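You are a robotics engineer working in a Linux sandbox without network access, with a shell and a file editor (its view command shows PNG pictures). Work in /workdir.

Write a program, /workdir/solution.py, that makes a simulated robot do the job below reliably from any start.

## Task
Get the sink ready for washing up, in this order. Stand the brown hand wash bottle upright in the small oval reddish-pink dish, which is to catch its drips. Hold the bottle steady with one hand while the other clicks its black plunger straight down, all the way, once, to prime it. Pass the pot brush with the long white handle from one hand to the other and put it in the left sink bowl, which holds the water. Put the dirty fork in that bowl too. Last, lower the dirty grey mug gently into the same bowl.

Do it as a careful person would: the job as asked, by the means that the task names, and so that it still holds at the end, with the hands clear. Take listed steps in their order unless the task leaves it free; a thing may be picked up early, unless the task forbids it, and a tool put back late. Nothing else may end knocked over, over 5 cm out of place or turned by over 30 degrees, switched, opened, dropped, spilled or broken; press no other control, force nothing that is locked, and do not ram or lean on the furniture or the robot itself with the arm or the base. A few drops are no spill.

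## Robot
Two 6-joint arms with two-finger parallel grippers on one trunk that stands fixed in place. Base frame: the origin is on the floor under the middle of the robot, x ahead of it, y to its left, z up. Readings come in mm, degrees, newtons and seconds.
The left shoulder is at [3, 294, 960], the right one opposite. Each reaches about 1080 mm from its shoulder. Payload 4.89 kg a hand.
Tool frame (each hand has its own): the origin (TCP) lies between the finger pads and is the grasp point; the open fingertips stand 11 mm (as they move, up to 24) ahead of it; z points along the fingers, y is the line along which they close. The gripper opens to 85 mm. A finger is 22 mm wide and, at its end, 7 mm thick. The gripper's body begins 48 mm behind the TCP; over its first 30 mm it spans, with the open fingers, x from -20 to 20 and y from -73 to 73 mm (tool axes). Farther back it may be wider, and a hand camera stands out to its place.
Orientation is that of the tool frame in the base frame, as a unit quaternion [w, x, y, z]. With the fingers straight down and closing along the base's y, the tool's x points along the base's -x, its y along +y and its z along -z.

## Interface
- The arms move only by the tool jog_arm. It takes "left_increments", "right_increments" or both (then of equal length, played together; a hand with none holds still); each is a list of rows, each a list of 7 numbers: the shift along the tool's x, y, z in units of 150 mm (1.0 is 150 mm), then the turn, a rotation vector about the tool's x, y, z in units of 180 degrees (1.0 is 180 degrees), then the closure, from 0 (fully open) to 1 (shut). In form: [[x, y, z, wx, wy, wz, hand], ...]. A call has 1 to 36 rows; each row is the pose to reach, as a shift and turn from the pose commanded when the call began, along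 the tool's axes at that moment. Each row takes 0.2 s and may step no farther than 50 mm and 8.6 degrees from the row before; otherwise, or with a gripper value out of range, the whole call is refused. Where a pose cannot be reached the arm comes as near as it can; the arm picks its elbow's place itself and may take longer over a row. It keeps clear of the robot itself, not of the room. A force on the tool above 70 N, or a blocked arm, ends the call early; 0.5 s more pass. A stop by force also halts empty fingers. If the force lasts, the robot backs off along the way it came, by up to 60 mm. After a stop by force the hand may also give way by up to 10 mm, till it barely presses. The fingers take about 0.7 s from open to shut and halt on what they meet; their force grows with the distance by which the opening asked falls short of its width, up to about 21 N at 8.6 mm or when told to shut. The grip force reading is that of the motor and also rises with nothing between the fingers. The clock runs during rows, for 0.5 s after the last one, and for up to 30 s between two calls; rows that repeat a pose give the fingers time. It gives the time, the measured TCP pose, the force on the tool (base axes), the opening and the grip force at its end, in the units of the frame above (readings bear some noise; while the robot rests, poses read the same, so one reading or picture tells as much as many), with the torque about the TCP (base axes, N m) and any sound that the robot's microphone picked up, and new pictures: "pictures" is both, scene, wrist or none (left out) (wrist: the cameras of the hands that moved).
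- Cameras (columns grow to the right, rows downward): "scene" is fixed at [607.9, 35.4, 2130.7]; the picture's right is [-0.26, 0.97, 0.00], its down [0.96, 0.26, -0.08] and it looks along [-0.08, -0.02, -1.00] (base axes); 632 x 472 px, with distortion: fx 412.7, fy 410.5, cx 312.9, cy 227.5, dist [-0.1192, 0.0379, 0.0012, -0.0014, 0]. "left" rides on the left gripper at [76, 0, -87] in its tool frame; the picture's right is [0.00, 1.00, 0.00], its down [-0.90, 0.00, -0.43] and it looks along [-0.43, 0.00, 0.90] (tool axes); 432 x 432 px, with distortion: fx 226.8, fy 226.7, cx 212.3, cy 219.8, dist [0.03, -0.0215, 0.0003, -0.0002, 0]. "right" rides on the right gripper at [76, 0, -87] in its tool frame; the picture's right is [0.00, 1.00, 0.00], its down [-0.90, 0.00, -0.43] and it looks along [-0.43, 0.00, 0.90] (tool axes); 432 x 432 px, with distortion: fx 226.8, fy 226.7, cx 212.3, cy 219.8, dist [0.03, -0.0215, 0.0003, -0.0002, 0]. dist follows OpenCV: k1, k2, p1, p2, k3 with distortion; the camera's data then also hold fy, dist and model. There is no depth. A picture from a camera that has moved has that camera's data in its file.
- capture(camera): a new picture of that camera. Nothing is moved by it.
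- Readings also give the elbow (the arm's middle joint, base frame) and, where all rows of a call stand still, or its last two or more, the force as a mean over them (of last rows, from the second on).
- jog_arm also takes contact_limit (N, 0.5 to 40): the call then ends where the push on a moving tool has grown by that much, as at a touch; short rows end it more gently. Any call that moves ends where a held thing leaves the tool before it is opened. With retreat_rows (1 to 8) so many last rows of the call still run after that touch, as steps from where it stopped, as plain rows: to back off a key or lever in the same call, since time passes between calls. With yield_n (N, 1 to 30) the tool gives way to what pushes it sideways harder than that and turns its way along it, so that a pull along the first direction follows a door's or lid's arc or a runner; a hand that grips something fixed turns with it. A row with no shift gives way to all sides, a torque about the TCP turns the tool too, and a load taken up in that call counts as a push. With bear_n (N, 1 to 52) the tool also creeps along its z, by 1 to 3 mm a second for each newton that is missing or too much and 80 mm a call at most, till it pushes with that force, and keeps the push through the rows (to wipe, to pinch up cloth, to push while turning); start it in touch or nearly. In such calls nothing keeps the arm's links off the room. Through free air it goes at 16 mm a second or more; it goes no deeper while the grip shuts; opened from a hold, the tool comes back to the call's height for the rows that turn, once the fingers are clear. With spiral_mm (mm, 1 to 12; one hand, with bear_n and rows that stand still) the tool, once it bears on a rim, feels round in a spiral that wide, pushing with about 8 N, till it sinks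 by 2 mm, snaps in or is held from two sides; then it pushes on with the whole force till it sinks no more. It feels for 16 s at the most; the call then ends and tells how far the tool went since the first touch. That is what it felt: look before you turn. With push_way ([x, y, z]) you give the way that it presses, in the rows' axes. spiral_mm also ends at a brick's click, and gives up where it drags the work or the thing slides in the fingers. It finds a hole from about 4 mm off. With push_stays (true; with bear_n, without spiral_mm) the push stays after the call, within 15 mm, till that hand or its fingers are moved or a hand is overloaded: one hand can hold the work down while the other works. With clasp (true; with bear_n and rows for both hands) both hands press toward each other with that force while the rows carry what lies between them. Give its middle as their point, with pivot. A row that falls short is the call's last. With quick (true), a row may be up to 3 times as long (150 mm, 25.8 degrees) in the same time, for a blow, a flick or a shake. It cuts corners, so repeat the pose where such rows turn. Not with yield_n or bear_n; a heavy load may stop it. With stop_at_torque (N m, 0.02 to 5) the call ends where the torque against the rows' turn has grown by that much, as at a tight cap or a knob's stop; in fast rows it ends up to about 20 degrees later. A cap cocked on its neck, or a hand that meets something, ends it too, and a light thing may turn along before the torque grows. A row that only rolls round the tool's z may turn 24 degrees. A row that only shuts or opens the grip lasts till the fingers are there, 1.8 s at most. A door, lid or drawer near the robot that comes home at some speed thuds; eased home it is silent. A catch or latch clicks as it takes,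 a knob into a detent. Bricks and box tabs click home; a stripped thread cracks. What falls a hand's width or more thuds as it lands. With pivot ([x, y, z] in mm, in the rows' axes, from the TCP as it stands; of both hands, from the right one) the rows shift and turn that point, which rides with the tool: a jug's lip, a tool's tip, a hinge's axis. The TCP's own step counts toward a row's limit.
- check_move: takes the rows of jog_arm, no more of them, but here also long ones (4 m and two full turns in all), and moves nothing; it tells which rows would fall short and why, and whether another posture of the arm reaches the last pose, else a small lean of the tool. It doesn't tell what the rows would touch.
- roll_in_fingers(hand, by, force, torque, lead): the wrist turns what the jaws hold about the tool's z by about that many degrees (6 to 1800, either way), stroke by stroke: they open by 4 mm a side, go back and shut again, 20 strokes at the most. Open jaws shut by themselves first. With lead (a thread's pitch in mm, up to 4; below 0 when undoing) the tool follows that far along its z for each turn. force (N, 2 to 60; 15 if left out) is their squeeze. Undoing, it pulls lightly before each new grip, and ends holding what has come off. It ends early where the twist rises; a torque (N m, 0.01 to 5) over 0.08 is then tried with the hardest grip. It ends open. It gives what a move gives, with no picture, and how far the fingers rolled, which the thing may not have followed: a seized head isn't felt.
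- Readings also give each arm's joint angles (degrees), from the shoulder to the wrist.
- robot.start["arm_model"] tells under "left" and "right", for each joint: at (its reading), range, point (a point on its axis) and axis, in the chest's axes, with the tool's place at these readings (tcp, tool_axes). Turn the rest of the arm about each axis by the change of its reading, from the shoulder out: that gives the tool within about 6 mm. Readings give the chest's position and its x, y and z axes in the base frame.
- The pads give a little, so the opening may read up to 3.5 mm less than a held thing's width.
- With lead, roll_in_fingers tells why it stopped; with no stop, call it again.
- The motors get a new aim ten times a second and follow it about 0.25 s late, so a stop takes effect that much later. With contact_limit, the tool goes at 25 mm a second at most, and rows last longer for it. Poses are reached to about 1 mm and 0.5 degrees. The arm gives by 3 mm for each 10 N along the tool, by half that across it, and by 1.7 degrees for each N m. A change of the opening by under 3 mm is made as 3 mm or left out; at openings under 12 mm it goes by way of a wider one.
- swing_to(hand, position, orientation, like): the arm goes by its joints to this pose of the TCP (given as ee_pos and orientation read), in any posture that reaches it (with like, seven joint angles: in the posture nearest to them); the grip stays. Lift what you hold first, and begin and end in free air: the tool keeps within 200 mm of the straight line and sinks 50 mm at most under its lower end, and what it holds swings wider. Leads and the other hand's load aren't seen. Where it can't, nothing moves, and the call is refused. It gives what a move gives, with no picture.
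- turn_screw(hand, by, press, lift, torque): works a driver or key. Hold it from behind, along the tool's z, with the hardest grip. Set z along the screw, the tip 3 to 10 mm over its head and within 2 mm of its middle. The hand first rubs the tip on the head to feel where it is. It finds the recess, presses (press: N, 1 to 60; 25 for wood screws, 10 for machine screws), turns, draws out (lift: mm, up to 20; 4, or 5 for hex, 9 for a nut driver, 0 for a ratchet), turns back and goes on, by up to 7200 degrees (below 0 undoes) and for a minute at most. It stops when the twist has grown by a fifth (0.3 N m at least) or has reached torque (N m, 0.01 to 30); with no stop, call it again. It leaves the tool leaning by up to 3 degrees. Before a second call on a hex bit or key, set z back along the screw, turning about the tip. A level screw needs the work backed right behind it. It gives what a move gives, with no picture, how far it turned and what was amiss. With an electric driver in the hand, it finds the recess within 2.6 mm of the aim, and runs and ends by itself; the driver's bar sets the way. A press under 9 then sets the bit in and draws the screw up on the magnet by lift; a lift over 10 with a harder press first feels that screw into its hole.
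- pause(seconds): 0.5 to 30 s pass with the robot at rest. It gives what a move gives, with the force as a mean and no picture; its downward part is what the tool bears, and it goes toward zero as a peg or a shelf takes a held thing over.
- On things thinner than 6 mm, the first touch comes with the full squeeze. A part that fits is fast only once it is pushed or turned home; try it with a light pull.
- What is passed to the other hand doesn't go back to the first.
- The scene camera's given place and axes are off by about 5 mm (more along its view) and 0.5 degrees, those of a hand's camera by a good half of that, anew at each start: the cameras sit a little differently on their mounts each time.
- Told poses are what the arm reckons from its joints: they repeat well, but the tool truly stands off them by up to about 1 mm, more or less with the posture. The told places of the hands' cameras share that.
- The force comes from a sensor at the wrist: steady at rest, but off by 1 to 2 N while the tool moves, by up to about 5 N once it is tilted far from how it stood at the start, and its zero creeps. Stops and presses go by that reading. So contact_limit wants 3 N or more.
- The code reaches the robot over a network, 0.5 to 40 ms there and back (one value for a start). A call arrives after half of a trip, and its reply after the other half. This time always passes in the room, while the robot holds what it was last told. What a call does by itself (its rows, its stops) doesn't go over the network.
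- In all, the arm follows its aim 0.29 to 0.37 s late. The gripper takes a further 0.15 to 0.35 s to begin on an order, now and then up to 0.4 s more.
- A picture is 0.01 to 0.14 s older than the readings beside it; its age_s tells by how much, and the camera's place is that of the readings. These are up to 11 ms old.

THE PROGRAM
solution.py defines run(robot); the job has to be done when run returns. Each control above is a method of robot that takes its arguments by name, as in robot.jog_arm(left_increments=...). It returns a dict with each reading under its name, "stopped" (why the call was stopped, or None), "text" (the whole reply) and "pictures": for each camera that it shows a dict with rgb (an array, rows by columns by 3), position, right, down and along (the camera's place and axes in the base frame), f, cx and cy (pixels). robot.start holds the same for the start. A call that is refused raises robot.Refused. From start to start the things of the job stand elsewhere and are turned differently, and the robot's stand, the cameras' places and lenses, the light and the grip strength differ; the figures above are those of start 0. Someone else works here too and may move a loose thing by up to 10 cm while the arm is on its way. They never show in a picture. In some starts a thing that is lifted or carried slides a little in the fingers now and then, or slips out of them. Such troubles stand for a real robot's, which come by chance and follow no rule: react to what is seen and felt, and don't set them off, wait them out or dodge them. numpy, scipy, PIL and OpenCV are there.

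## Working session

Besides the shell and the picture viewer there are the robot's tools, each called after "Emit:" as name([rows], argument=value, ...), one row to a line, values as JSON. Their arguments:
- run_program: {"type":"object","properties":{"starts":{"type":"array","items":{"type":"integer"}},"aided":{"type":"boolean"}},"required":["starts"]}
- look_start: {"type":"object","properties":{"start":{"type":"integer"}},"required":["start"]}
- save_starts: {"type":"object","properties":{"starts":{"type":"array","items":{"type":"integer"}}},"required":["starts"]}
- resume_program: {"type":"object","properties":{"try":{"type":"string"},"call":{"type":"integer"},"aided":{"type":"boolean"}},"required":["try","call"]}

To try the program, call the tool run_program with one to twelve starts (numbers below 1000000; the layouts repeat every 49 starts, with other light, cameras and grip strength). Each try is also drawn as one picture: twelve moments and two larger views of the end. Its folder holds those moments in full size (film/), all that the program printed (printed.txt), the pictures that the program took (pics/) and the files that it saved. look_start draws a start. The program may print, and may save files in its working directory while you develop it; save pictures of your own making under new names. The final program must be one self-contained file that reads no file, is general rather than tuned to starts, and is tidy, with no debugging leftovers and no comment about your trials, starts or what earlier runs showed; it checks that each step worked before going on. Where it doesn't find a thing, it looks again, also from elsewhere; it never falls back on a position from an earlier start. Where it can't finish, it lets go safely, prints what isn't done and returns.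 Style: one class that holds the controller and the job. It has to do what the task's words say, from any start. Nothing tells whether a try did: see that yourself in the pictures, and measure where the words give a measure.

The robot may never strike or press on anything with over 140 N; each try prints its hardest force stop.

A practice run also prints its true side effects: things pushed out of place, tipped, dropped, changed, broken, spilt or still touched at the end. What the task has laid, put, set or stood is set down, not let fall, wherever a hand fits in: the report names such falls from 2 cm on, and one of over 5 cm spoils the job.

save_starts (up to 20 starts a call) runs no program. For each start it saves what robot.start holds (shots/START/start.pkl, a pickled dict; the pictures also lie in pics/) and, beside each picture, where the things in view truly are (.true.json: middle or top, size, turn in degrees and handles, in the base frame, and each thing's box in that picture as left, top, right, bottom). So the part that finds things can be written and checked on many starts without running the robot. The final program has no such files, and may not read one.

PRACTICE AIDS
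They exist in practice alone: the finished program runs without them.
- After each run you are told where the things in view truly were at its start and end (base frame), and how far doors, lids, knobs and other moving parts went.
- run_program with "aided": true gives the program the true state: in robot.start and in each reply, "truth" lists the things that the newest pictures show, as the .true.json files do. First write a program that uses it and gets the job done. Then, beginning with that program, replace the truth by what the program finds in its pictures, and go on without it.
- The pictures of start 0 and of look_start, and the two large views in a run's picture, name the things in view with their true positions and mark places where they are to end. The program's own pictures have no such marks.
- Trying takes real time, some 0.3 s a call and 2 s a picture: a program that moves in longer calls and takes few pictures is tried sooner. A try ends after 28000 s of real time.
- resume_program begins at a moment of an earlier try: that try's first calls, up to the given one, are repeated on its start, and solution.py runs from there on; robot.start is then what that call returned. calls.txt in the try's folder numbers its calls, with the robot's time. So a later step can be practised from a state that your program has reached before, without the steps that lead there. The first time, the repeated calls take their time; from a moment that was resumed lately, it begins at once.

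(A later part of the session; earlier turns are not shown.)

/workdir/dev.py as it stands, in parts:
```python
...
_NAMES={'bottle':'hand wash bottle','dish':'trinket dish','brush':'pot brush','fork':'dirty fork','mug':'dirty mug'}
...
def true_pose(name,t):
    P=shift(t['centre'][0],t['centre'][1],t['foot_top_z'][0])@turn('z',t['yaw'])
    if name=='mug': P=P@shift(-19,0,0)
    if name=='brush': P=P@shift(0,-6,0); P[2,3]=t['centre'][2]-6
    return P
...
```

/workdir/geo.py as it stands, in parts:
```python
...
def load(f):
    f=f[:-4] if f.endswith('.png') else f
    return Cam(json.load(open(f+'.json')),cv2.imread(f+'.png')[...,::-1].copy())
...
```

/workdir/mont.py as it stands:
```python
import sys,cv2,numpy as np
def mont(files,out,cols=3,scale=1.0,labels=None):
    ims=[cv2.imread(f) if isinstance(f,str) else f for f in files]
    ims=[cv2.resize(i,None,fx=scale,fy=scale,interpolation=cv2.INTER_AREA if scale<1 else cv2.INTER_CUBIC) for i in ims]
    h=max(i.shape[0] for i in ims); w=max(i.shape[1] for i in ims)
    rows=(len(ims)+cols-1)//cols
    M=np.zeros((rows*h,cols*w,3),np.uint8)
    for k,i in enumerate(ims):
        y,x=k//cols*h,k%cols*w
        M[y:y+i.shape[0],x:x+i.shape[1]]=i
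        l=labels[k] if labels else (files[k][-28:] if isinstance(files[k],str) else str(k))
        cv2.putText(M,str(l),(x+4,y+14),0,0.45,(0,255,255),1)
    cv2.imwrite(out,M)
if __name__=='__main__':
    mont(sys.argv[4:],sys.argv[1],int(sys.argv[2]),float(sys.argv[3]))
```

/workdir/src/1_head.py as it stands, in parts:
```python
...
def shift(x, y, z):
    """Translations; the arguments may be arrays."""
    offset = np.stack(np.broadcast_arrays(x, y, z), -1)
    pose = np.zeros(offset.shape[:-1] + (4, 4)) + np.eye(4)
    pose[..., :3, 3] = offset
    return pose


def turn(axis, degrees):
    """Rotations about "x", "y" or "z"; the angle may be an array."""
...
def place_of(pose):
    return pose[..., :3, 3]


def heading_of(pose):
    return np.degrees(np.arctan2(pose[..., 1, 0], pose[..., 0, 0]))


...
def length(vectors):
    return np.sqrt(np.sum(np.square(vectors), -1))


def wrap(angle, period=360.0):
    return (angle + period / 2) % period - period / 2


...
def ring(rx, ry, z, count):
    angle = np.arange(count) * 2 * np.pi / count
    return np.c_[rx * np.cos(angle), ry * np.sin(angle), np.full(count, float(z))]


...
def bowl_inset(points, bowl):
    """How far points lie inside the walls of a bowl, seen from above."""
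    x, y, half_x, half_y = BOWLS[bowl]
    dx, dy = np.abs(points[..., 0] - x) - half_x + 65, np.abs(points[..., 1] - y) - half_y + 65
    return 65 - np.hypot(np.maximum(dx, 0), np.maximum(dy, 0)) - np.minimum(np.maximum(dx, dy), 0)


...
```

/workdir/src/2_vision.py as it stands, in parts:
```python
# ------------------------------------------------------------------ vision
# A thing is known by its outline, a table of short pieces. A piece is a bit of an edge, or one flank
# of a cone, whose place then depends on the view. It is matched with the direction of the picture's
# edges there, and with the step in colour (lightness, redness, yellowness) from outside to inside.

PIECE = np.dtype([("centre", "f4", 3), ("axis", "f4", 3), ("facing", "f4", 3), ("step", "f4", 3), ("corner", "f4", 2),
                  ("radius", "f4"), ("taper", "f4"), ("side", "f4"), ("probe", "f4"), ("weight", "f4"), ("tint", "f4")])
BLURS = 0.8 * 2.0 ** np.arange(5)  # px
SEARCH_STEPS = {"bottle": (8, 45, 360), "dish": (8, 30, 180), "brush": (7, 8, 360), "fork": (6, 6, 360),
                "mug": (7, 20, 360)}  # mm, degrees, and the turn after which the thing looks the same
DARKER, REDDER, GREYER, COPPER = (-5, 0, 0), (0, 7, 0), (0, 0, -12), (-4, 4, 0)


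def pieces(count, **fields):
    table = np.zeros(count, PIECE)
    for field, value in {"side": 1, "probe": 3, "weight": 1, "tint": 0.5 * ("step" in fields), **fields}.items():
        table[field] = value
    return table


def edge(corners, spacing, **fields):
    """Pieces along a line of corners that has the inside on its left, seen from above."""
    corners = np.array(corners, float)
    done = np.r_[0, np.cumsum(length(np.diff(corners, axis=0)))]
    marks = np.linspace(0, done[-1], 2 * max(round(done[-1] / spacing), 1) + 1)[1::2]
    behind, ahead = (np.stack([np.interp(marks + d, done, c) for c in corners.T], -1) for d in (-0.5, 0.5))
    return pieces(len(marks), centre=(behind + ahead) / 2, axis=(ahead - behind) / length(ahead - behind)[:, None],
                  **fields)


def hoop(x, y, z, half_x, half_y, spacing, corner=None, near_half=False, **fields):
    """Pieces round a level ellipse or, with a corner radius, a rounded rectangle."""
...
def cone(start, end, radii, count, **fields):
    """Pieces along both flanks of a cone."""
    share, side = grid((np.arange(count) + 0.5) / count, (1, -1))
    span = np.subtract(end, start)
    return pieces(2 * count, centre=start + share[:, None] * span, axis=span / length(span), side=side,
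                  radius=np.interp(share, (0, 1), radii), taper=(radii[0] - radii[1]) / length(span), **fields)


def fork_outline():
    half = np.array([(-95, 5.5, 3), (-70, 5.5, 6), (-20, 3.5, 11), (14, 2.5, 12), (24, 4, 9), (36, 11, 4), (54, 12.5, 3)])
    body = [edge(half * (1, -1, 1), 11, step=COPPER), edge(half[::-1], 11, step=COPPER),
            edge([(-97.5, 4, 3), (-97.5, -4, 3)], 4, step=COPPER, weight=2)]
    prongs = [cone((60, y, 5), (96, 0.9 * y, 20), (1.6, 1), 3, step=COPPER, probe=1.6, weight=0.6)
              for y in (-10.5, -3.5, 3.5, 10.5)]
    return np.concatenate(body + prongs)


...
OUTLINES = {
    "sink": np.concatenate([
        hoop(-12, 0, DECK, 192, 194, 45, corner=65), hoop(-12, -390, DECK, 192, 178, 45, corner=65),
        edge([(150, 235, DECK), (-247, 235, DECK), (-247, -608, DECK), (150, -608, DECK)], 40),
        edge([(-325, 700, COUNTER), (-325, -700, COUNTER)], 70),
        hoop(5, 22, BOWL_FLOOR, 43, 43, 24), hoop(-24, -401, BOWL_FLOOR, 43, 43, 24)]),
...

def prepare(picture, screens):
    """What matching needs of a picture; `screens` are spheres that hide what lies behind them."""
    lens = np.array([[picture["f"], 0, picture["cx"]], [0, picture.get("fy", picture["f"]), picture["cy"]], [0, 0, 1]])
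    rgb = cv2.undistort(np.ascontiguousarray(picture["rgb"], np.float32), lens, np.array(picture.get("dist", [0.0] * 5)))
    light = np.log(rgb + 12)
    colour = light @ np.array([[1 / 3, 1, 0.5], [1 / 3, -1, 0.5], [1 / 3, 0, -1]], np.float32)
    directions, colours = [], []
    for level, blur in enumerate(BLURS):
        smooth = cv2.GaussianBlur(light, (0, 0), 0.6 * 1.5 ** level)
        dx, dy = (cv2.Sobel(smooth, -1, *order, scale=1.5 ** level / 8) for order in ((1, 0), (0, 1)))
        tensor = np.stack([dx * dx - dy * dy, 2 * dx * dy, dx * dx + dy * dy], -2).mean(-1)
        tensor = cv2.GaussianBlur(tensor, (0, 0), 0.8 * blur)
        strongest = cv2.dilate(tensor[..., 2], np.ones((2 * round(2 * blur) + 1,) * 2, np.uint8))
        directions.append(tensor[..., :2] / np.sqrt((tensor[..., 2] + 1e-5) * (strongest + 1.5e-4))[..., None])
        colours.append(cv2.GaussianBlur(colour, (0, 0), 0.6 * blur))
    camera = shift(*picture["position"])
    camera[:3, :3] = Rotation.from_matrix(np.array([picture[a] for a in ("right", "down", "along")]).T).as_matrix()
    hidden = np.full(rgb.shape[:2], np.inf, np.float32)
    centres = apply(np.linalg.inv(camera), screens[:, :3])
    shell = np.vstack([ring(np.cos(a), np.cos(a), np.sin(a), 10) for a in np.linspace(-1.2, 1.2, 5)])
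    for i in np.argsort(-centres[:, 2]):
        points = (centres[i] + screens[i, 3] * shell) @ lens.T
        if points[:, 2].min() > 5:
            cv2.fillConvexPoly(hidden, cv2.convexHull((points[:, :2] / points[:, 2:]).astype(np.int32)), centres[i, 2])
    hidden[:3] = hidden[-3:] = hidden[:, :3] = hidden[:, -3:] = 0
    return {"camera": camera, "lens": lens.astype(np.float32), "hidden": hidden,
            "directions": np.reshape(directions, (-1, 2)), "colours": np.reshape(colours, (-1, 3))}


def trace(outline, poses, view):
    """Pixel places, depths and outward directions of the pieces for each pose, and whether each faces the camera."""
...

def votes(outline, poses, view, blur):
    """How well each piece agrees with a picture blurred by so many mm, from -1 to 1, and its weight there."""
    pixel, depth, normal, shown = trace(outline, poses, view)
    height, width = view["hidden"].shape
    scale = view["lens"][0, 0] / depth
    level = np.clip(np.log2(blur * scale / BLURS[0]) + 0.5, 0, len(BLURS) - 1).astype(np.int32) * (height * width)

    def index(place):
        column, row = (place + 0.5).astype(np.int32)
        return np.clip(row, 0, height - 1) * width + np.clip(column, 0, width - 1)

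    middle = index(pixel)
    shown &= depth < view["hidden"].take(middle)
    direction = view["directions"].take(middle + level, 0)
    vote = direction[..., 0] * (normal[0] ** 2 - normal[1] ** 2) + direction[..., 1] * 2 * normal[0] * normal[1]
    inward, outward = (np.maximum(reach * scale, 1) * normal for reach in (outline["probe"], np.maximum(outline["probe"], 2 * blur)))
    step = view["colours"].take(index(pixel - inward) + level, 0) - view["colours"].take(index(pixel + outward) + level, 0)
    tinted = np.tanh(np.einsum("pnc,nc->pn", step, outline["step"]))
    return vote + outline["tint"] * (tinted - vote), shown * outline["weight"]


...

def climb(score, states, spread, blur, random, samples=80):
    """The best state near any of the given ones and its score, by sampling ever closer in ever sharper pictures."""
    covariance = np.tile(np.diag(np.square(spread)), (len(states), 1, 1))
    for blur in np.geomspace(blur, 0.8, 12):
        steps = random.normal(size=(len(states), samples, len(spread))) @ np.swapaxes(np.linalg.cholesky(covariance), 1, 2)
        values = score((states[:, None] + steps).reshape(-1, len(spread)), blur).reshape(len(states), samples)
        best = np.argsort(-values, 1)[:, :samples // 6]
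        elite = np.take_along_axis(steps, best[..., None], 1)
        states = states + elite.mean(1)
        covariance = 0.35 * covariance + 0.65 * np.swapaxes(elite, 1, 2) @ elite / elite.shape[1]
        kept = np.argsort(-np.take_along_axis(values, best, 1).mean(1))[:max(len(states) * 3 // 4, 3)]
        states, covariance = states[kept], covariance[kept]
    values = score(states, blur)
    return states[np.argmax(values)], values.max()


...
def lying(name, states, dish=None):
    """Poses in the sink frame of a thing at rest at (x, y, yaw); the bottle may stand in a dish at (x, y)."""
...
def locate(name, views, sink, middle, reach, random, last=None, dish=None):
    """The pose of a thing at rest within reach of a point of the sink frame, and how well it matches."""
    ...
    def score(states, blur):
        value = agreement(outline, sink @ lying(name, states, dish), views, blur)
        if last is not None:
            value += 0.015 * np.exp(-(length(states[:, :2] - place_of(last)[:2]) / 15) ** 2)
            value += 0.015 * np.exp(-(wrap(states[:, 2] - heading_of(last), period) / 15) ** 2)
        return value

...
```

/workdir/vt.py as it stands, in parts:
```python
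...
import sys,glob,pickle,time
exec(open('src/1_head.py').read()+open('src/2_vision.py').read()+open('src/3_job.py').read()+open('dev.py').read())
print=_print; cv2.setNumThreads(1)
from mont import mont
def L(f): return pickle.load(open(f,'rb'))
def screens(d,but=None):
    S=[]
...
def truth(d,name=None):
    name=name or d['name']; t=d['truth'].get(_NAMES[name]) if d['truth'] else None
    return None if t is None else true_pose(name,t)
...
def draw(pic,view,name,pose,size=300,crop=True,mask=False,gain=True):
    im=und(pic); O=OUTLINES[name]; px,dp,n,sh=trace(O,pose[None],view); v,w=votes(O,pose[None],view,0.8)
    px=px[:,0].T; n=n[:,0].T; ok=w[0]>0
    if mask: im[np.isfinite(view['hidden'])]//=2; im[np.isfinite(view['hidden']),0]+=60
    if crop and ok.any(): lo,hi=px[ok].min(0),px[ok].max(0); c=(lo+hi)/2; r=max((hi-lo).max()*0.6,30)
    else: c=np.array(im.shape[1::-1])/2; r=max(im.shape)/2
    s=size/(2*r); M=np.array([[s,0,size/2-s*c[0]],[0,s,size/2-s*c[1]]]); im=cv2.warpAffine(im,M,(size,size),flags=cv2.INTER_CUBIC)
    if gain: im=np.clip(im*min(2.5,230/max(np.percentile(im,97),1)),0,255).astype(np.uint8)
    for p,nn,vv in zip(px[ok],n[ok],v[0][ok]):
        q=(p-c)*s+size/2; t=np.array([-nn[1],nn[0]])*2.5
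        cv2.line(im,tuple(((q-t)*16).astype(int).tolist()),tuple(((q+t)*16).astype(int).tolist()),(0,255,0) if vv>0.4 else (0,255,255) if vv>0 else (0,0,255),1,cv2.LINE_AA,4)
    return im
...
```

View /workdir/v/a.png

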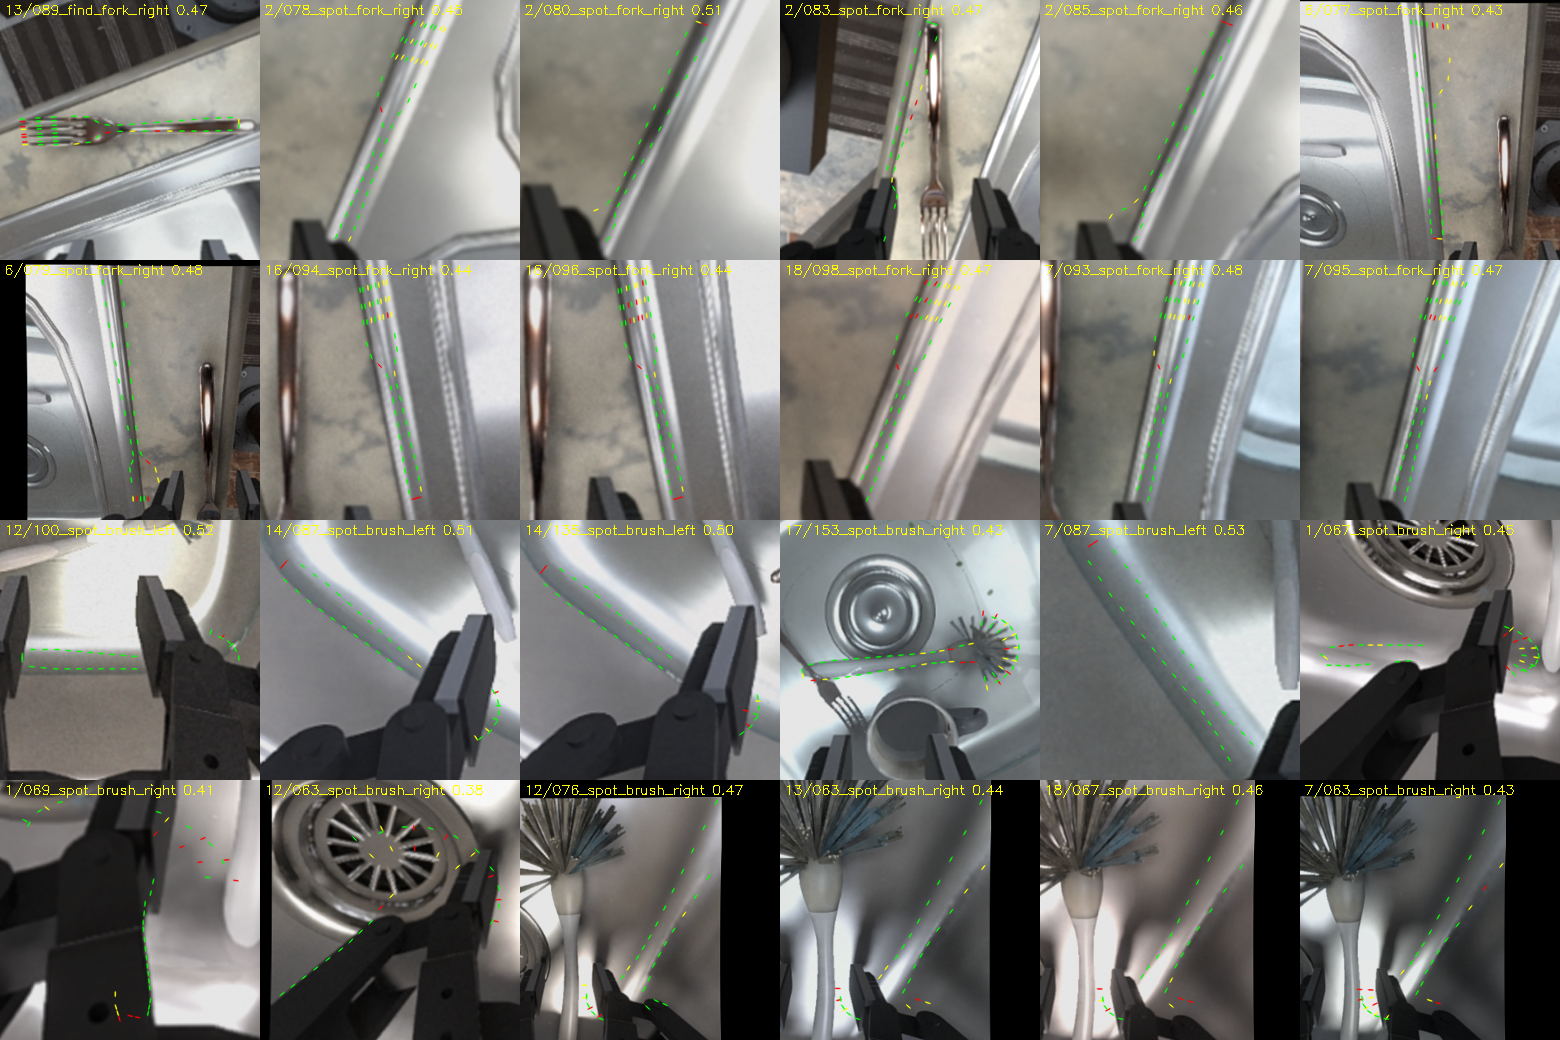

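```bash
cd /workdir && python3 - <<'EOF'
s=open('src/2_vision.py').read()
a=s.index("# A thing is known"); b=s.index("def edge(")
s=s[:a]+'''# A thing is known by its outline, a table of short pieces. A piece is a bit of an edge, or one flank
# of a cone, whose place then depends on the view. Its cues weigh what the picture shows there: an edge
# of the same direction, and how much lighter, redder and yellower the inside is than the outside.

PIECE = np.dtype([("centre", "f4", 3), ("axis", "f4", 3), ("facing", "f4", 3), ("cues", "f4", 4), ("corner", "f4", 2),
                  ("radius", "f4"), ("taper", "f4"), ("side", "f4"), ("probe", "f4")])
BLURS = 0.8 * 2.0 ** np.arange(5)  # px
CHANCE = 0.25  # the share of its weight that a piece must earn to speak for a pose
SEARCH_STEPS = {"bottle": (8, 45, 360), "dish": (8, 30, 180), "brush": (7, 8, 360), "fork": (6, 6, 360),
                "mug": (7, 20, 360)}  # mm, degrees, and the turn after which the thing looks the same


def pieces(count, cues=(1, 0, 0, 0), **fields):
    table = np.zeros(count, PIECE)
    for field, value in {"side": 1, "probe": 3, "cues": cues, **fields}.items():
        table[field] = value
    return table


'''+s[b:]
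a=s.index("def fork_outline"); b=s.index("def prepare(")
s=s[:a]+"OUTLINES = {}\n\n\n"+s[b:]
s=s.replace('''    colour = light @ np.array([[1 / 3, 1, 0.5], [1 / 3, -1, 0.5], [1 / 3, 0, -1]], np.float32)''','''    colour = light @ np.array([[1.6, 12, 5], [1.6, -12, 5], [1.6, 0, -10]], np.float32)''')
s=s.replace('''        smooth = cv2.GaussianBlur(light, (0, 0), 0.6 * 1.5 ** level)
''','''        smooth = cv2.GaussianBlur(light, (0, 0), 0.6 * 1.5 ** level) - cv2.GaussianBlur(light, (0, 0), 3 * 1.5 ** level)
''')
s=s.replace('''    hidden[:3] = hidden[-3:] = hidden[:, :3] = hidden[:, -3:] = 0
''','''    hidden[[0, -1]] = hidden[:, [0, -1]] = 0
    hidden = cv2.erode(hidden, np.ones((7, 7), np.uint8))
''')
a=s.index("def votes("); b=s.index("def climb(")
s=s[:a]+'''def cues_at(outline, poses, view, blur):
    """The cues, from -1 to 1, of each piece in a picture blurred by so many mm, and whether it is in sight."""
    pixel, depth, normal, shown = trace(outline, poses, view)
    height, width = view["hidden"].shape
    scale = view["lens"][0, 0] / depth
    level = np.clip(np.log2(blur * scale / BLURS[0]) + 0.5, 0, len(BLURS) - 1).astype(np.int32) * (height * width)

    def index(outward):
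        column, row = (pixel + outward * normal + 0.5).astype(np.int32)
        return np.clip(row, 0, height - 1) * width + np.clip(column, 0, width - 1)

    middle, inner = index(0), index(-np.maximum(outline["probe"] * scale, 1))
    outer = index(np.maximum(np.maximum(outline["probe"], 2 * blur) * scale, 1))
    shown &= depth < np.minimum(view["hidden"].take(inner), view["hidden"].take(outer))
    direction = view["directions"].take(middle + level, 0)
    along = direction[..., 0] * (normal[0] ** 2 - normal[1] ** 2) + direction[..., 1] * 2 * normal[0] * normal[1]
    step = np.tanh(view["colours"].take(inner + level, 0) - view["colours"].take(outer + level, 0))
    return np.concatenate([along[..., None], step], -1), shown


def agreement(outline, poses, views, blur):
    """For each pose, by how much the pieces in sight agree with the pictures beyond chance."""
    chance, scores = CHANCE * np.abs(outline["cues"]).sum(1), []
    for part in np.array_split(poses, len(poses) * len(outline) // 40000 + 1):
        found = [cues_at(outline, part, view, blur) for view in views]
        scores.append(sum(np.sum(shown * (np.einsum("pnc,nc->pn", cues, outline["cues"]) - chance), 1)
                          for cues, shown in found))
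    return np.concatenate(scores) / np.abs(outline["cues"]).sum()


'''+s[b:]
open('src/2_vision.py','w').write(s)
v=open('vt.py').read()
v=v.replace("v,w=votes(O,pose[None],view,0.8)","c,w=cues_at(O,pose[None],view,0.8); v=(c*O['cues']).sum(-1)/np.maximum(np.abs(O['cues']).sum(1),1e-6)")
v=v.replace("from mont import mont\n","from mont import mont\nif not OUTLINES: exec(open('shapes.py').read())\n")
open('vt.py','w').write(v)
EOF
cat > shapes.py <<'EOF'
import json
_PV={}; _PD={}; _TUNED=json.load(open('v/shape.json')) if os.path.exists('v/shape.json') else {}
def V(k,x): _PD[k]=x; return _PV.get(k,_TUNED.get(k,x))
def fork_groups():
    c=(1,-.3,.5,0)
    half=np.array([(-94,V('f.w0',5.5),V('f.z0',3)),(-70,V('f.w1',5.5),V('f.z1',6)),(-20,V('f.w2',3.5),V('f.z2',11)),(V('f.s3',14),V('f.w3',2.5),V('f.z3',12)),(V('f.s4',24),V('f.w4',4),V('f.z4',9)),(V('f.s5',36),V('f.w5',11),V('f.z5',4)),(56,V('f.w6',12.5),V('f.z6',3))])
    def both(h,sp,**k): return np.concatenate([edge(h*(1,-1,1),sp,**k),edge(h[::-1],sp,**k)])
    e=V('f.end',-97.5); g=V('f.gap',7); g2=V('f.gap2',6.3)
    return dict(handle=both(half[:3],10,cues=c,probe=2),neck=both(half[2:5],10,cues=c,probe=2),shoulder=both(half[4:6],5,cues=c,probe=2),head=both(half[5:],10,cues=c,probe=2),
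      end=hoop(e+5.5,0,half[0,2],5.5,5.5,4,cues=c,probe=2)[2:7],
      prongs=np.concatenate([cone((60,y*g,V('f.z7',5)),(V('f.tip',96),y*g2,V('f.z8',20)),(V('f.r7',1.8),V('f.r8',1.2)),3,cues=np.multiply(c,.5),probe=1.6) for y in (-1.5,-.5,.5,1.5)]))
def brush_groups():
    r=[V('b.r0',7.5),V('b.r1',9),V('b.r2',7),V('b.r3',5),V('b.r4',6.5),V('b.r5',9.5)]; e=V('b.end',-108); k=V('b.knob',41)
    P=[(-103,V('b.y0',0),V('b.z0',0)),(-70,V('b.y1',0),0),(-25,V('b.y2',0),0),(15,V('b.y3',0),0),(k,V('b.y4',0),0),(k+16,V('b.y5',0),V('b.z5',0))]
    fan=ring(1,1,0,18)[np.arange(-4,5)]; o=V('b.o',62); o2=V('b.o2',68)
    return dict(handle=np.concatenate([cone(P[i],P[i+1],r[i:i+2],n) for i,n in ((0,3),(1,4))]),neck=np.concatenate([cone(P[i],P[i+1],r[i:i+2],n) for i,n in ((2,4),(3,3))]),knob=cone(P[4],P[5],r[4:6],2),
      end=hoop(e+7,P[0][1],P[0][2],7,7,5)[2:7],
      bristles=np.concatenate([edge([(o,P[5][1],0)+20*w,(o,P[5][1],0)+40*w],10,cues=(.5,0,0,0)) for w in fan]),
      head=edge((o2,P[5][1],0)+32*fan,10,cues=(0,-1.2,0,0),probe=15))
def bottle_groups():
    red,dark=(1,0,1,0),(1,-.6,0,0); R=V('o.r',12); a,b=V('o.a',24.5),V('o.b',20.5); zs=V('o.zs',132); zc=V('o.zc',155); zt=V('o.zt',187); rc=V('o.rc',13); zh=V('o.zh',207); zp=V('o.zp',218); rh=V('o.rh',12)
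    a1,b1,a2,b2=V('o.a1',23),V('o.b1',19.5),V('o.a2',18),V('o.b2',16); z1=(zs+zc)/2
    return dict(body=cone((0,0,6),(0,0,zs),(R,R),11,corner=(a-R,b-R),cues=red,probe=5),
      shoulder=np.concatenate([cone((0,0,zs),(0,0,z1),(R+V('o.t1',1.5),R-V('o.t1',1.5)),2,corner=(a1-R,b1-R),cues=red,probe=4),cone((0,0,z1),(0,0,zc),(R+V('o.t2',4),R-V('o.t2',4)),2,corner=(a2-R,b2-R),cues=red,probe=4)]),
      foot=hoop(0,0,V('o.z0',0),a-1,b-1,12,corner=R,near_half=True),band=hoop(0,0,zc,rc,rc,8,near_half=True),
      collar=cone((0,0,zc+1),(0,0,zt),(rc,rc),4,cues=dark),ctop=hoop(0,0,zt,rc,rc,10,cues=(.5,0,0,0)),
      stem=cone((0,0,zt+3),(0,0,zh-2),(V('o.rs',3),)*2,2,cues=dark,probe=2.5),
      head=cone((0,0,zh),(0,0,zp),(rh,rh),1,cues=dark),htop=hoop(0,0,zp,rh,rh,9,cues=(.5,0,0,0)),hbot=hoop(0,0,zh,rh,rh,9,near_half=True,cues=(.5,0,0,0)),
      nozzle=cone((0,-14,V('o.n0',213)),(0,-34,V('o.n1',211)),(V('o.rn',4),)*2,3,cues=dark,probe=2.5))
def mug_groups():
    ro,ri,H=V('m.ro',39.5),V('m.ri',35),V('m.H',95); g=(1,0,0,-1); w=V('m.w',6)
    h=[(42,0,V('m.z0',78)),(V('m.x1',62),0,V('m.z1',78)),(V('m.x2',72),0,V('m.z2',55)),(V('m.x3',60),0,V('m.z3',28)),(42,0,V('m.z4',22))]
    return dict(rim=hoop(0,0,H,ro,ro,11,probe=2),lip=hoop(0,0,H,ri,ri,11,cues=(1,-.5,0,0),probe=2),wall=cone((0,0,5),(0,0,90),(V('m.r0',38),V('m.r1',39)),5,probe=4),foot=hoop(0,0,V('m.zf',0),V('m.rf',37),V('m.rf',37),14,near_half=True,probe=4),
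      htop=np.concatenate([cone(h[0],h[1],(w,w),3,cues=g,probe=4),cone(h[1],h[2],(w,w),2,cues=g,probe=4)]),hlow=np.concatenate([cone(h[2],h[3],(w,w),2,cues=g,probe=4),cone(h[3],h[4],(w,w),1,cues=g,probe=4)]))
def dish_groups(): return dict(rim=hoop(0,0,V('d.z',18),V('d.a',55),V('d.b',40),9,cues=(1,0,1,0),probe=5))
GROUPS=dict(fork=fork_groups,brush=brush_groups,bottle=bottle_groups,mug=mug_groups,dish=dish_groups)
def rebuild(n): OUTLINES[n]=np.concatenate(list(GROUPS[n]().values()))
for _n in GROUPS: rebuild(_n)
EOF
cat > vs.py <<'EOF'
# shape fitting
exec(open('vt.py').read().split("if __name__")[0])
name=sys.argv[1]; pre={'fork':'f.','brush':'b.','bottle':'o.','mug':'m.','dish':'d.'}[name]; R=np.random.default_rng(0)
fs=sorted(f for tg in ('find','spot','held','before') for f in glob.glob(f'runs/0*/lab_*_{tg}_{name}_*')); R.shuffle(fs); D=[]
for f in fs:
    d=L(f); P=truth(d)
    if P is None or d['truth'][_NAMES[name]]['tilt']>(15 if name=='brush' else 3) or d['cam']=='scene': continue
    if name=='brush' and (P[2,3]>780 or bowl_inset(place_of(np.linalg.inv(d['sink'])@P),'left')>0): continue
    v=prepare(d['pic'],screens(d,name)); v['directions']=v['directions'][:432*432*2].copy(); v['colours']=v['colours'][:432*432*2].copy(); D.append([v,P,np.zeros(4),f])
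    if len(D)>=70: break
BLURS=BLURS[:2]
def pose(P,st): return shift(*st[:,:3].T)@P@turn('z',st[:,3])
def refit():
    for x in D:
        sc=lambda st,b: agreement(OUTLINES[name],pose(x[1],st),[x[0]],b)-0.01*np.sum((st/[3,3,3,1.5])**2,1)
        x[2]=climb(sc,x[2][None],np.array([2,2,2,1.]),1.5,R,60)[0]
def total(): rebuild(name); return np.mean([agreement(OUTLINES[name],pose(P,st[None]),[v],0.8)[0] for v,P,st,_ in D])
keys=[k for k in _PD if k.startswith(pre)]
for it in range(4):
    refit(); best=total(); print('round',it,round(best,3),flush=True)
    for k in keys:
        x0=V(k,_PD[k]); vals={}
        for dx in (-2,-1,-.5,0,.5,1,2):
            _PV[k]=x0+dx*(2 if k[2] in 'zs' and name in('fork','mug') or k[2] in 'oxe' else 1)
            try: vals[_PV[k]]=total()-2e-5*(_PV[k]-_PD[k])**2
            except Exception: pass
        _PV[k]=max(vals,key=vals.get)
print(round(total(),3),{k[2:]:_PV[k] for k in keys})
E=np.array([np.r_[P[:3,:3].T@st[:3],st[3]] for v,P,st,_ in D]); print('offset in thing frame',E.mean(0),E.std(0))
T=json.load(open('v/shape.json')) if os.path.exists('v/shape.json') else {}; T.update(_PV); json.dump(T,open('v/shape.json','w'))
EOF
(timeout 550 python3 vs.py fork; timeout 200 python3 vs.py dish;  timeout 300 python3 vs.py mug) > v/s1.txt 2>&1 & (timeout 550 python3 vs.py bottle; timeout 300 python3 vs.py brush) > v/s2.txt 2>&1; wait; cat v/s1.txt v/s2.txt
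```

```text
round 0 0.364
round 1 0.371
round 2 0.377
round 3 0.372
0.374 {'w0': 5.0, 'z0': 3, 'w1': 5.0, 'z1': 10, 'w2': 3.0, 'z2': 10.0, 's3': 13.0, 'w3': 2.0, 'z3': 12, 's4': 24, 'w4': 4, 'z4': 9, 's5': 38, 'w5': 11, 'z5': 7.0, 'w6': 12.5, 'z6': 4.0, 'end': -97.5, 'gap': 7, 'gap2': 6.3, 'z7': 1, 'tip': 96, 'z8': 20, 'r7': 1.3, 'r8': 1.2}
offset in thing frame [ 0.6 -0.1 -0.4  0.1] [1.9 2.3 1.9 0.4]
round 0 0.473
round 1 0.413
round 2 0.44
round 3 0.427
0.431 {'z': 16.5, 'a': 55.0, 'b': 42}
offset in thing frame [ 0.2 -0.1 -2.5  0.1] [1.6 2.1 1.7 0.6]
round 0 0.231
round 1 0.244
round 2 0.252
round 3 0.253
0.254 {'ro': 39.5, 'ri': 35.5, 'H': 95, 'w': 6.5, 'z0': 85.0, 'x1': 61.0, 'z1': 78, 'x2': 74, 'z2': 56.0, 'x3': 65.0, 'z3': 32, 'z4': 23.0, 'r0': 39, 'r1': 39, 'zf': -2, 'rf': 37.5}
offset in thing frame [1.5 0.3 0.  0. ] [2.1 1.8 1.7 0.5]
round 0 0.251
round 1 0.26
round 2 0.267
round 3 0.268
0.269 {'r': 12, 'a': 24.5, 'b': 20.5, 'zs': 132, 'zc': 155, 'zt': 187, 'rc': 12.5, 'zh': 207, 'zp': 218, 'rh': 12, 'a1': 22, 'b1': 19.0, 'a2': 14, 'b2': 14, 't1': 2.5, 't2': 3.5, 'z0': 1.5, 'rs': 3, 'n0': 211.5, 'n1': 210.5, 'rn': 2.5}
offset in thing frame [ 0.2  0.5 -1.5  0. ] [1.8 1.6 2.3 0.3]
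round 0 0.378
round 1 0.426
round 2 0.469
round 3 0.469
0.47 {'r0': 7.5, 'r1': 9, 'r2': 6.5, 'r3': 4, 'r4': 6.5, 'r5': 9.5, 'end': -108, 'knob': 41, 'y0': 1, 'z0': 0, 'y1': 0, 'y2': -3.0, 'y3': -1, 'y4': 0, 'y5': 1, 'z5': 2.5, 'o': 62, 'o2': 71.0}
offset in thing frame [ 1.  -0.4 -0.9 -0.2] [2.1 2.1 1.8 0.4]
```

```bash
cd /workdir && sed -i 's/^        _PV\[k\]=max(vals,key=vals.get)/        _PV[k]=max(vals,key=vals.get); rebuild(name)/' vs.py && python3 - <<'EOF'
import json
T=json.load(open('v/shape.json'))
for k in list(T):
    if k.startswith('d.'): del T[k]
json.dump(T,open('v/shape.json','w'))
EOF
timeout 200 python3 vs.py dish | tail -2; python3 - <<'EOF'
s=open('/workdir/src/2_vision.py').read()
s=s.replace('''# of a cone, whose place then depends on the view. Its cues weigh what the picture shows there: an edge
# of the same direction, and how much lighter, redder and yellower the inside is than the outside.
''','''# of a cone, whose place then depends on the view. Its cues weigh what the picture shows there: an edge
# of the same direction, and how much lighter, redder and yellower the inside is than the outside. A fifth
# number is what these must earn to speak for the pose. A sum above zero says that the thing is there.
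''')
s=s.replace('("cues", "f4", 4)','("cues", "f4", 5)').replace("CHANCE = 0.25  # the share of its weight that a piece must earn to speak for a pose\n","").replace("cues=(1, 0, 0, 0)","cues")
s=s.replace("def pieces(count, cues, **fields):","def pieces(count, **fields):").replace('"probe": 3, "cues": cues,','"probe": 3,')
s=s.replace('''    return np.concatenate([along[..., None], step], -1), shown''','''    return np.dstack([along, step, np.full_like(along, -1)]) * shown[..., None]''')
s=s.replace('"""The cues, from -1 to 1, of each piece in a picture blurred by so many mm, and whether it is in sight."""','"""The cues, from -1 to 1, of each piece in a picture blurred by so many mm; zero where it is out of sight."""')
a=s.index("def agreement("); b=s.index("def climb(")
s=s[:a]+'''def agreement(outline, poses, views, blur):
    """For each pose, how much the pictures speak for it."""
    parts = np.array_split(poses, len(poses) * len(outline) // 40000 + 1)
    return np.concatenate([sum(cues_at(outline, part, view, blur).reshape(len(part), -1) for view in views)
                           @ outline["cues"].ravel() / 100 for part in parts])


'''+s[b:]
s=s.replace("value += 0.015 *","value += 1.0 *")
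open('/workdir/src/2_vision.py','w').write(s)
v=open('/workdir/vt.py').read()
v=v.replace("c,w=cues_at(O,pose[None],view,0.8); v=(c*O['cues']).sum(-1)/np.maximum(np.abs(O['cues']).sum(1),1e-6)","c=cues_at(O,pose[None],view,0.8); w=-c[...,4]; v=(c*O['cues'])[...,:4].sum(-1)/np.maximum(np.abs(O['cues'][:,:4]).sum(1),1e-6)")
open('/workdir/vt.py','w').write(v)
h=open('/workdir/shapes.py').read()
h=h.replace("import json\n","""import json
_pieces=pieces
def pieces(count,cues=(1,0,0,0),**k): return _pieces(count,cues=30*np.r_[cues,0.3*np.abs(cues).sum()] if len(cues)==4 else cues,**k)
""")
h=h.replace("      prongs=np","""      x_beyond=np.concatenate([cone((-135,0,3),(-106,0,3),(5,5),3,cues=(0,0,0,0,0)),cone((108,0,12),(135,0,12),(7,7),3,cues=(0,0,0,0,0))]),x_beside=cone((-50,0,6),(20,0,6),(12,12),4,cues=(0,0,0,0,0)),
      core=both(half[:4]*(1,0,1)+(0,3,0),20,cues=(0,0,0,0,0),probe=4.5),
      prongs=np""")
h=h.replace("      bristles=np","""      x_beyond=cone((-145,0,0),(-116,0,0),(8,8),3,cues=(0,0,0,0,0)),x_beside=cone((-50,0,0),(40,0,0),(15,13),5,cues=(0,0,0,0,0)),
      bristles=np""")
h=h.replace("cone(h[0],h[1],(w,w),3,cues=g,probe=4),cone(h[1],h[2],(w,w),2,cues=g,probe=4)","cone(h[0],h[1],(w,w),3,cues=g,probe=4,facing=(1,0,1)),cone(h[1],h[2],(w,w),2,cues=g,probe=4,facing=(1,0,1))").replace("cone(h[2],h[3],(w,w),2,cues=g,probe=4),cone(h[3],h[4],(w,w),1,cues=g,probe=4)]))","cone(h[2],h[3],(w,w),2,cues=g,probe=4,facing=(1,0,.4)),cone(h[3],h[4],(w,w),1,cues=g,probe=4,facing=(1,0,.4))]),\n      floor=hoop(0,0,10,34,34,16,probe=8,cues=(0,0,0,0,0)))")
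h=h.replace("def rebuild(n): OUTLINES[n]=np.concatenate(list(GROUPS[n]().values()))","""def rebuild(n,W=None):
    G=GROUPS[n]()
    if W is None and os.path.exists(f'v/cues_{n}.json'): W=json.load(open(f'v/cues_{n}.json'))
    for k in G:
        if W and k in W: G[k]=G[k].copy(); G[k]['cues']=W[k]
    OUTLINES[n]=np.concatenate(list(G.values())); return G""")
open('/workdir/shapes.py','w').write(h)
EOF
cat > vl.py <<'EOF'
# learn cue weights: python3 vl.py name rounds
exec(open('vt.py').read().split("if __name__")[0])
from scipy.optimize import minimize
from scipy.special import logsumexp
name=sys.argv[1]; R=np.random.default_rng(0); G=rebuild(name); keys=list(G); ends=np.cumsum([0]+[len(G[k]) for k in keys])
ALL=sorted(f for f in glob.glob('runs/0*/lab_*') if 'scene' not in f and 'release' not in f and 'after' not in f)
own=[f for f in ALL if f'_{name}_' in f]; oth=[f for f in ALL if f'_{name}_' not in f]
def feats(poses,v):
    c=cues_at(OUTLINES[name],poses,v,0.8); return np.stack([c[:,a:b].sum(1) for a,b in zip(ends,ends[1:])],1).reshape(len(poses),-1)/100
def climb_all(score,states,spread,blur,random,samples=40):
    cov=np.tile(np.diag(np.square(spread)),(len(states),1,1))
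    for b in np.geomspace(blur,.8,9):
        st=random.normal(size=(len(states),samples,len(spread)))@np.swapaxes(np.linalg.cholesky(cov),1,2)
        val=score((states[:,None]+st).reshape(-1,len(spread)),b).reshape(len(states),samples); el=np.take_along_axis(st,np.argsort(-val,1)[:,:7,None],1)
        states=states+el.mean(1); cov=.35*cov+.65*np.swapaxes(el,1,2)@el/7
    global LAST; LAST=states; return states[0],0
_climb=climb; POOL=pickle.load(open(f'v/pool_{name}.pkl','rb')) if len(sys.argv)>3 else {}
def mine(f):
    global climb
    d=L(f); P=truth(d,name); subject=f in own
    if subject and (P is None or d['truth'][_NAMES[name]]['tilt']>(16 if name=='brush' else 4)): return
    v=prepare(d['pic'],screens(d,name)); e=POOL.setdefault(f,dict(pos=None,neg=[]))
    if subject:
        pose=lambda st: shift(*st[:,:3].T)@P@turn('z',st[:,3]); sd=np.array([3,3,2.5,1.5])*(1.6 if name=='brush' else 1)
        st,_=_climb(lambda st,b: agreement(OUTLINES[name],pose(st),[v],b)-.3*np.sum((st/sd)**2,1),np.zeros((1,4)),sd,2.,R,60)
        Q=pose(st[None]); F=feats(Q,v)[0]
        if -F[4::5].sum()*100>0.3*ends[-1]: e['pos']=F
        P=Q[0]
    cam=np.linalg.inv(d['sink'])@v['camera']; aim=cam[:3,:3]@[0,-.25,1]; mid=cam[:2,3]+aim[:2]*np.clip((cam[2,3]-880)/max(-aim[2],.2),100,350)
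    dish=place_of(np.linalg.inv(d['sink'])@d['things']['dish']); climb=climb_all; C=[]
    for m,r in ((mid,260),)+(((place_of(np.linalg.inv(d['sink'])@P)[:2],60),) if subject else ()):
        if locate(name,[v],d['sink'],m,r,R,None,dish)[0] is not None: C.append(d['sink']@lying(name,LAST,dish))
    if not C: return
    C=np.concatenate(C); C=C[C[:,2,3]>0]
    if P is None and d['all'].get(_NAMES[name]): P=true_pose(name,d['all'][_NAMES[name]])
    if P is not None:
        dist=length(place_of(C-P)[:,:2]); yaw=np.abs(wrap(heading_of(C)-heading_of(P)))
        near=(dist<(14 if name!='bottle' else 25))&((yaw<12)|(name in('bottle','dish','mug'))) if subject and abs(P[2,3]-lying(name,place_of(np.linalg.inv(d['sink'])@P)[None],dish)[0,2,3])<8 else dist<(60 if not subject else 150)
        C=C[~near]
    if len(C): e['neg'].append(feats(C,v))
def fit():
    E=[(e['pos'],np.vstack(e['neg'])) for e in POOL.values() if e['neg']]; X=np.vstack([n for p,n in E]); off=np.cumsum([0]+[len(n) for p,n in E])[:-1]; Pp=np.array([e['pos'] for e in POOL.values() if e['pos'] is not None])
    idx=np.repeat(np.arange(len(E)),[len(n) for p,n in E]); size=np.repeat(np.diff(ends),5)
    def loss(w):
        s=X@w+2; m=np.maximum(np.maximum.reduceat(s,off),0); ex=np.exp(s-m[idx]); z=np.add.reduceat(ex,off)+np.exp(-m)
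        l=np.sum(np.log(z)+m); g=X.T@(ex/z[idx]); sp=Pp@w-3; l+=np.sum(np.logaddexp(0,-sp)); g-=Pp.T@(1/(1+np.exp(np.clip(sp,-50,50))))
        lam=LAM*size/20*np.tile([1,2,2,2,.3],len(keys)); return l+np.sum(lam*w*w),g+2*lam*w
    B=[b for k in keys for b in ([(None,0),(0,0),(0,0),(0,0),(None,0)] if k.startswith('x_') else [(0,None),(None,None),(None,None),(None,None),(0,None)])]
    for i,k in enumerate(keys):
        for j in FIX.get(name,{}).get(k,()): B[5*i+j]=(0,0)
    w=minimize(loss,np.zeros(5*len(keys)),jac=True,bounds=B,method='L-BFGS-B').x
    sp=Pp@w; sn=np.maximum.reduceat(X@w,off); print(f'{name} pos n{len(sp)} pct0/2/10/50',np.percentile(sp,[0,2,10,50]),f'neg n{len(sn)} pct50/90/98/100',np.percentile(sn,[50,90,98,100]),flush=True)
    return {k:w[5*i:5*i+5].round(0).tolist() for i,k in enumerate(keys)}
LAM=0.002; FIX={}
exec(open('fix.py').read())
for it in range(int(sys.argv[2])):
    for f in list(R.choice(own,min(len(own),110),replace=False))+list(R.choice(oth,60,replace=False)): mine(f)
    W=fit(); rebuild(name,W); json.dump(W,open(f'v/cues_{name}.json','w')); pickle.dump(POOL,open(f'v/pool_{name}.pkl','wb'))
if not int(sys.argv[2]): W=fit(); json.dump(W,open(f'v/cues_{name}.json','w'))
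print({k:[int(x) for x in w] for k,w in W.items()})
EOF
echo "" > fix.py; (timeout 560 python3 vl.py fork 2) > v/s1.txt 2>&1 & (timeout 560 python3 vl.py brush 2) > v/s2.txt 2>&1; wait; cat v/s1.txt v/s2.txt
```

```text
0.475 {'z': 18, 'a': 55, 'b': 40}
offset in thing frame [-0.4 -0.  -2.6 -0. ] [1.6 1.7 1.5 0.6]
fork pos n105 pct0/2/10/50 [-2.  -0.7  2.   7.2] neg n157 pct50/90/98/100 [-3.8  0.3  2.   3.6]
fork pos n117 pct0/2/10/50 [-3.4 -0.9  1.9  8.2] neg n230 pct50/90/98/100 [0.  0.5 2.  6.1]
{'handle': [25, -16, 36, -5, 36], 'neck': [29, 21, 55, 11, 51], 'shoulder': [75, 11, 49, -2, 50], 'head': [63, -25, 42, 5, 67], 'end': [129, 8, 21, -47, 105], 'x_beyond': [0, 0, 0, 0, 0], 'x_beside': [0, 0, 0, 0, 0], 'core': [44, -2, 41, -17, 16], 'prongs': [42, -4, 21, 6, 29]}
brush pos n102 pct0/2/10/50 [-7.  -5.4 -1.3  4. ] neg n158 pct50/90/98/100 [-2.7  0.6  2.   3.8]
brush pos n132 pct0/2/10/50 [-11.2  -5.9  -2.5   4.2] neg n241 pct50/90/98/100 [0.2 1.2 2.3 2.7]
{'handle': [79, 1, 26, -21, 53], 'neck': [46, 9, 9, -34, 29], 'knob': [26, 14, 20, 79, 22], 'end': [118, 46, 10, -25, 65], 'x_beyond': [0, 0, 0, 0, 0], 'x_beside': [-44, 0, 0, 0, 0], 'bristles': [80, -2, 2, -3, 37], 'head': [0, -20, -25, 10, 0]}
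```

```bash
cd /workdir && python3 - <<'EOF'
s=open('vl.py').read()
s=s.replace("s=X@w+2;","s=X@w-3;").replace("sp=Pp@w-3;","sp=Pp@w-7;").replace("E=[(e['pos'],","PF=[f for f,e in POOL.items() if e['pos'] is not None and '_held_' not in f and '_before_' not in f and '_lost_' not in f]; E=[(e['pos'],").replace("Pp=np.array([e['pos'] for e in POOL.values() if e['pos'] is not None])","Pp=np.array([POOL[f]['pos'] for f in PF])")
s=s.replace("    return {k:w[","    NF=[f for f,e in POOL.items() if e['neg']]; global WORST; WORST=' '.join(f'{tag(PF[i])}:{sp[i]:.0f}' for i in np.argsort(sp)[:5])+' || '+' '.join(f'{tag(NF[i])}:{sn[i]:.0f}' for i in np.argsort(-sn)[:4])\n    return {k:w[")
s=s.replace("for k,w in W.items()})","for k,w in W.items()}); print(WORST)")
open('vl.py','w').write(s)
EOF
(timeout 560 python3 vl.py fork 0 p >/dev/null; timeout 560 python3 vl.py fork 2 p;  timeout 300 python3 vl.py mug 2; timeout 200 python3 vl.py dish 2) > v/s1.txt 2>&1 & (timeout 560 python3 vl.py brush 0 p >/dev/null; timeout 560 python3 vl.py brush 2 p;  timeout 300 python3 vl.py bottle 2) > v/s2.txt 2>&1; wait; cat v/s1.txt v/s2.txt
```

```text
Still running in the background as job /tmp/bash_jobs.1000/bdf0180d3d0c (pid 3528).
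```

```bash
cd /workdir && cat v/s1.txt v/s2.txt
```

```text
fork pos n90 pct0/2/10/50 [-0.4  3.2  5.8 11. ] neg n230 pct50/90/98/100 [0.5 1.6 3.1 6.3]
fork pos n90 pct0/2/10/50 [ 0.5  3.2  5.8 10.6] neg n230 pct50/90/98/100 [0.7 1.8 3.1 6.5]
{'handle': [29, -13, 21, -2, 33], 'neck': [46, -4, 44, -5, 45], 'shoulder': [61, 0, 55, -11, 40], 'head': [39, -28, 51, 18, 64], 'end': [143, 8, 17, -18, 64], 'x_beyond': [0, 0, 0, 0, 0], 'x_beside': [0, 0, 0, 0, 0], 'core': [23, 4, 26, -12, 0], 'prongs': [30, -4, 11, -3, 19]}
16/112_spot_fork_right:1 17/129_spot_fork_right:1 1/119_spot_fork_right:4 9/142_spot_fork_left:4 9/117_spot_fork_right:5 || 17/094_spot_fork_right:6 13/092_spot_fork_right:6 16/026_held_bottle_right:4 7/090_find_fork_right:4
mug pos n69 pct0/2/10/50 [ 4.2  5.   8.1 14.6] neg n155 pct50/90/98/100 [-0.   0.7  2.2  3. ]
mug pos n69 pct0/2/10/50 [ 2.5  6.3  7.5 14. ] neg n205 pct50/90/98/100 [0.1 0.6 2.  3.3]
{'rim': [54, 31, 1, -2, 35], 'lip': [31, -27, 13, 27, 21], 'wall': [32, 11, 1, -4, 30], 'foot': [7, 1, -5, -10, 25], 'htop': [45, 5, 1, -25, 14], 'hlow': [2, -19, 3, 2, 42], 'floor': [14, -5, 8, -10, 9]}
14/137_spot_mug_left:2 7/137_spot_mug_left:6 13/136_spot_mug_left:6 1/130_spot_mug_left:6 16/122_spot_mug_left:6 || 18/140_spot_mug_left:3 14/137_spot_mug_left:3 13/077_held_brush_left:3 1/100_spot_fork_right:3
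dish pos n40 pct0/2/10/50 [6.  6.  6.3 8.5] neg n100 pct50/90/98/100 [0.2 1.7 4.1 4.3]
dish pos n40 pct0/2/10/50 [6.  6.1 6.6 8.5] neg n150 pct50/90/98/100 [0.1 1.3 3.8 4. ]
{'rim': [51, -3, 44, 3, 46]}
8/024_spot_dish_left:6 9/033_spot_dish_left:6 18/028_spot_dish_left:6 7/024_spot_dish_left:6 18/037_spot_dish_left:7 || 16/034_spot_dish_left:4 9/033_spot_dish_left:4 11/041_spot_dish_left:4 8/035_spot_dish_left:4
brush pos n90 pct0/2/10/50 [3.4 4.3 5.5 9.4] neg n244 pct50/90/98/100 [1.  2.3 3.4 5.2]
brush pos n90 pct0/2/10/50 [2.9 3.9 5.5 9.2] neg n244 pct50/90/98/100 [1.2 2.2 3.2 4.2]
{'handle': [73, -2, 21, -13, 47], 'neck': [84, 1, -1, -13, 49], 'knob': [71, 2, 6, 47, 34], 'end': [93, 18, 1, -17, 40], 'x_beyond': [-2, 0, 0, 0, 0], 'x_beside': [-2, 0, 0, 0, 0], 'bristles': [54, -1, -3, 4, 18], 'head': [0, -48, -23, 21, 31]}
17/153_spot_brush_right:3 13/134_spot_brush_left:4 8/126_spot_brush_right:4 16/088_spot_brush_left:4 12/100_spot_brush_left:4 || 1/028_held_bottle_right:4 1/102_spot_fork_right:4 2/083_spot_fork_right:4 7/095_spot_fork_right:3
bottle pos n67 pct0/2/10/50 [4.6 5.8 7.5 9. ] neg n159 pct50/90/98/100 [0.  1.7 2.8 5.6]
bottle pos n101 pct0/2/10/50 [-2.   6.2  7.6  9.5] neg n258 pct50/90/98/100 [0.  1.3 2.8 6. ]
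{'body': [22, 5, 5, 9, 29], 'shoulder': [37, -3, 18, 10, 30], 'foot': [16, -3, 16, 19, 26], 'band': [73, -30, -25, -26, 38], 'collar': [80, -16, -1, 1, 16], 'ctop': [60, -3, 4, 13, 19], 'stem': [102, -21, -12, 9, 31], 'head': [154, -26, 12, -1, 59], 'htop': [47, -2, -11, -9, 10], 'hbot': [42, 24, 2, 6, 1], 'nozzle': [40, -10, -4, -5, 15]}
15/037_spot_bottle_left:-2 1/012_spot_bottle_left:5 17/038_spot_bottle_right:6 8/034_spot_bottle_left:7 4/006_find_bottle_right:7 || 17/031_spot_bottle_right:6 12/031_spot_bottle_right:3 13/031_spot_bottle_right:3 14/045_held_bottle_left:3
```

```bash
cd /workdir && python3 vt.py 6 260 'runs/011_start16/lab_112*' 'runs/011_start17/lab_129*' 'runs/011_start1/lab_119*' 'runs/011_start17/lab_094*' 'runs/011_start13/lab_092*' 'runs/011_start14/lab_137*' 'runs/011_start15/lab_037*' 'runs/011_start17/lab_031*'  'runs/011_start12/lab_031*' 'runs/011_start16/lab_034*' 'runs/011_start8/lab_126*' 'runs/011_start16/lab_088*'
```

```text
(no output)
```

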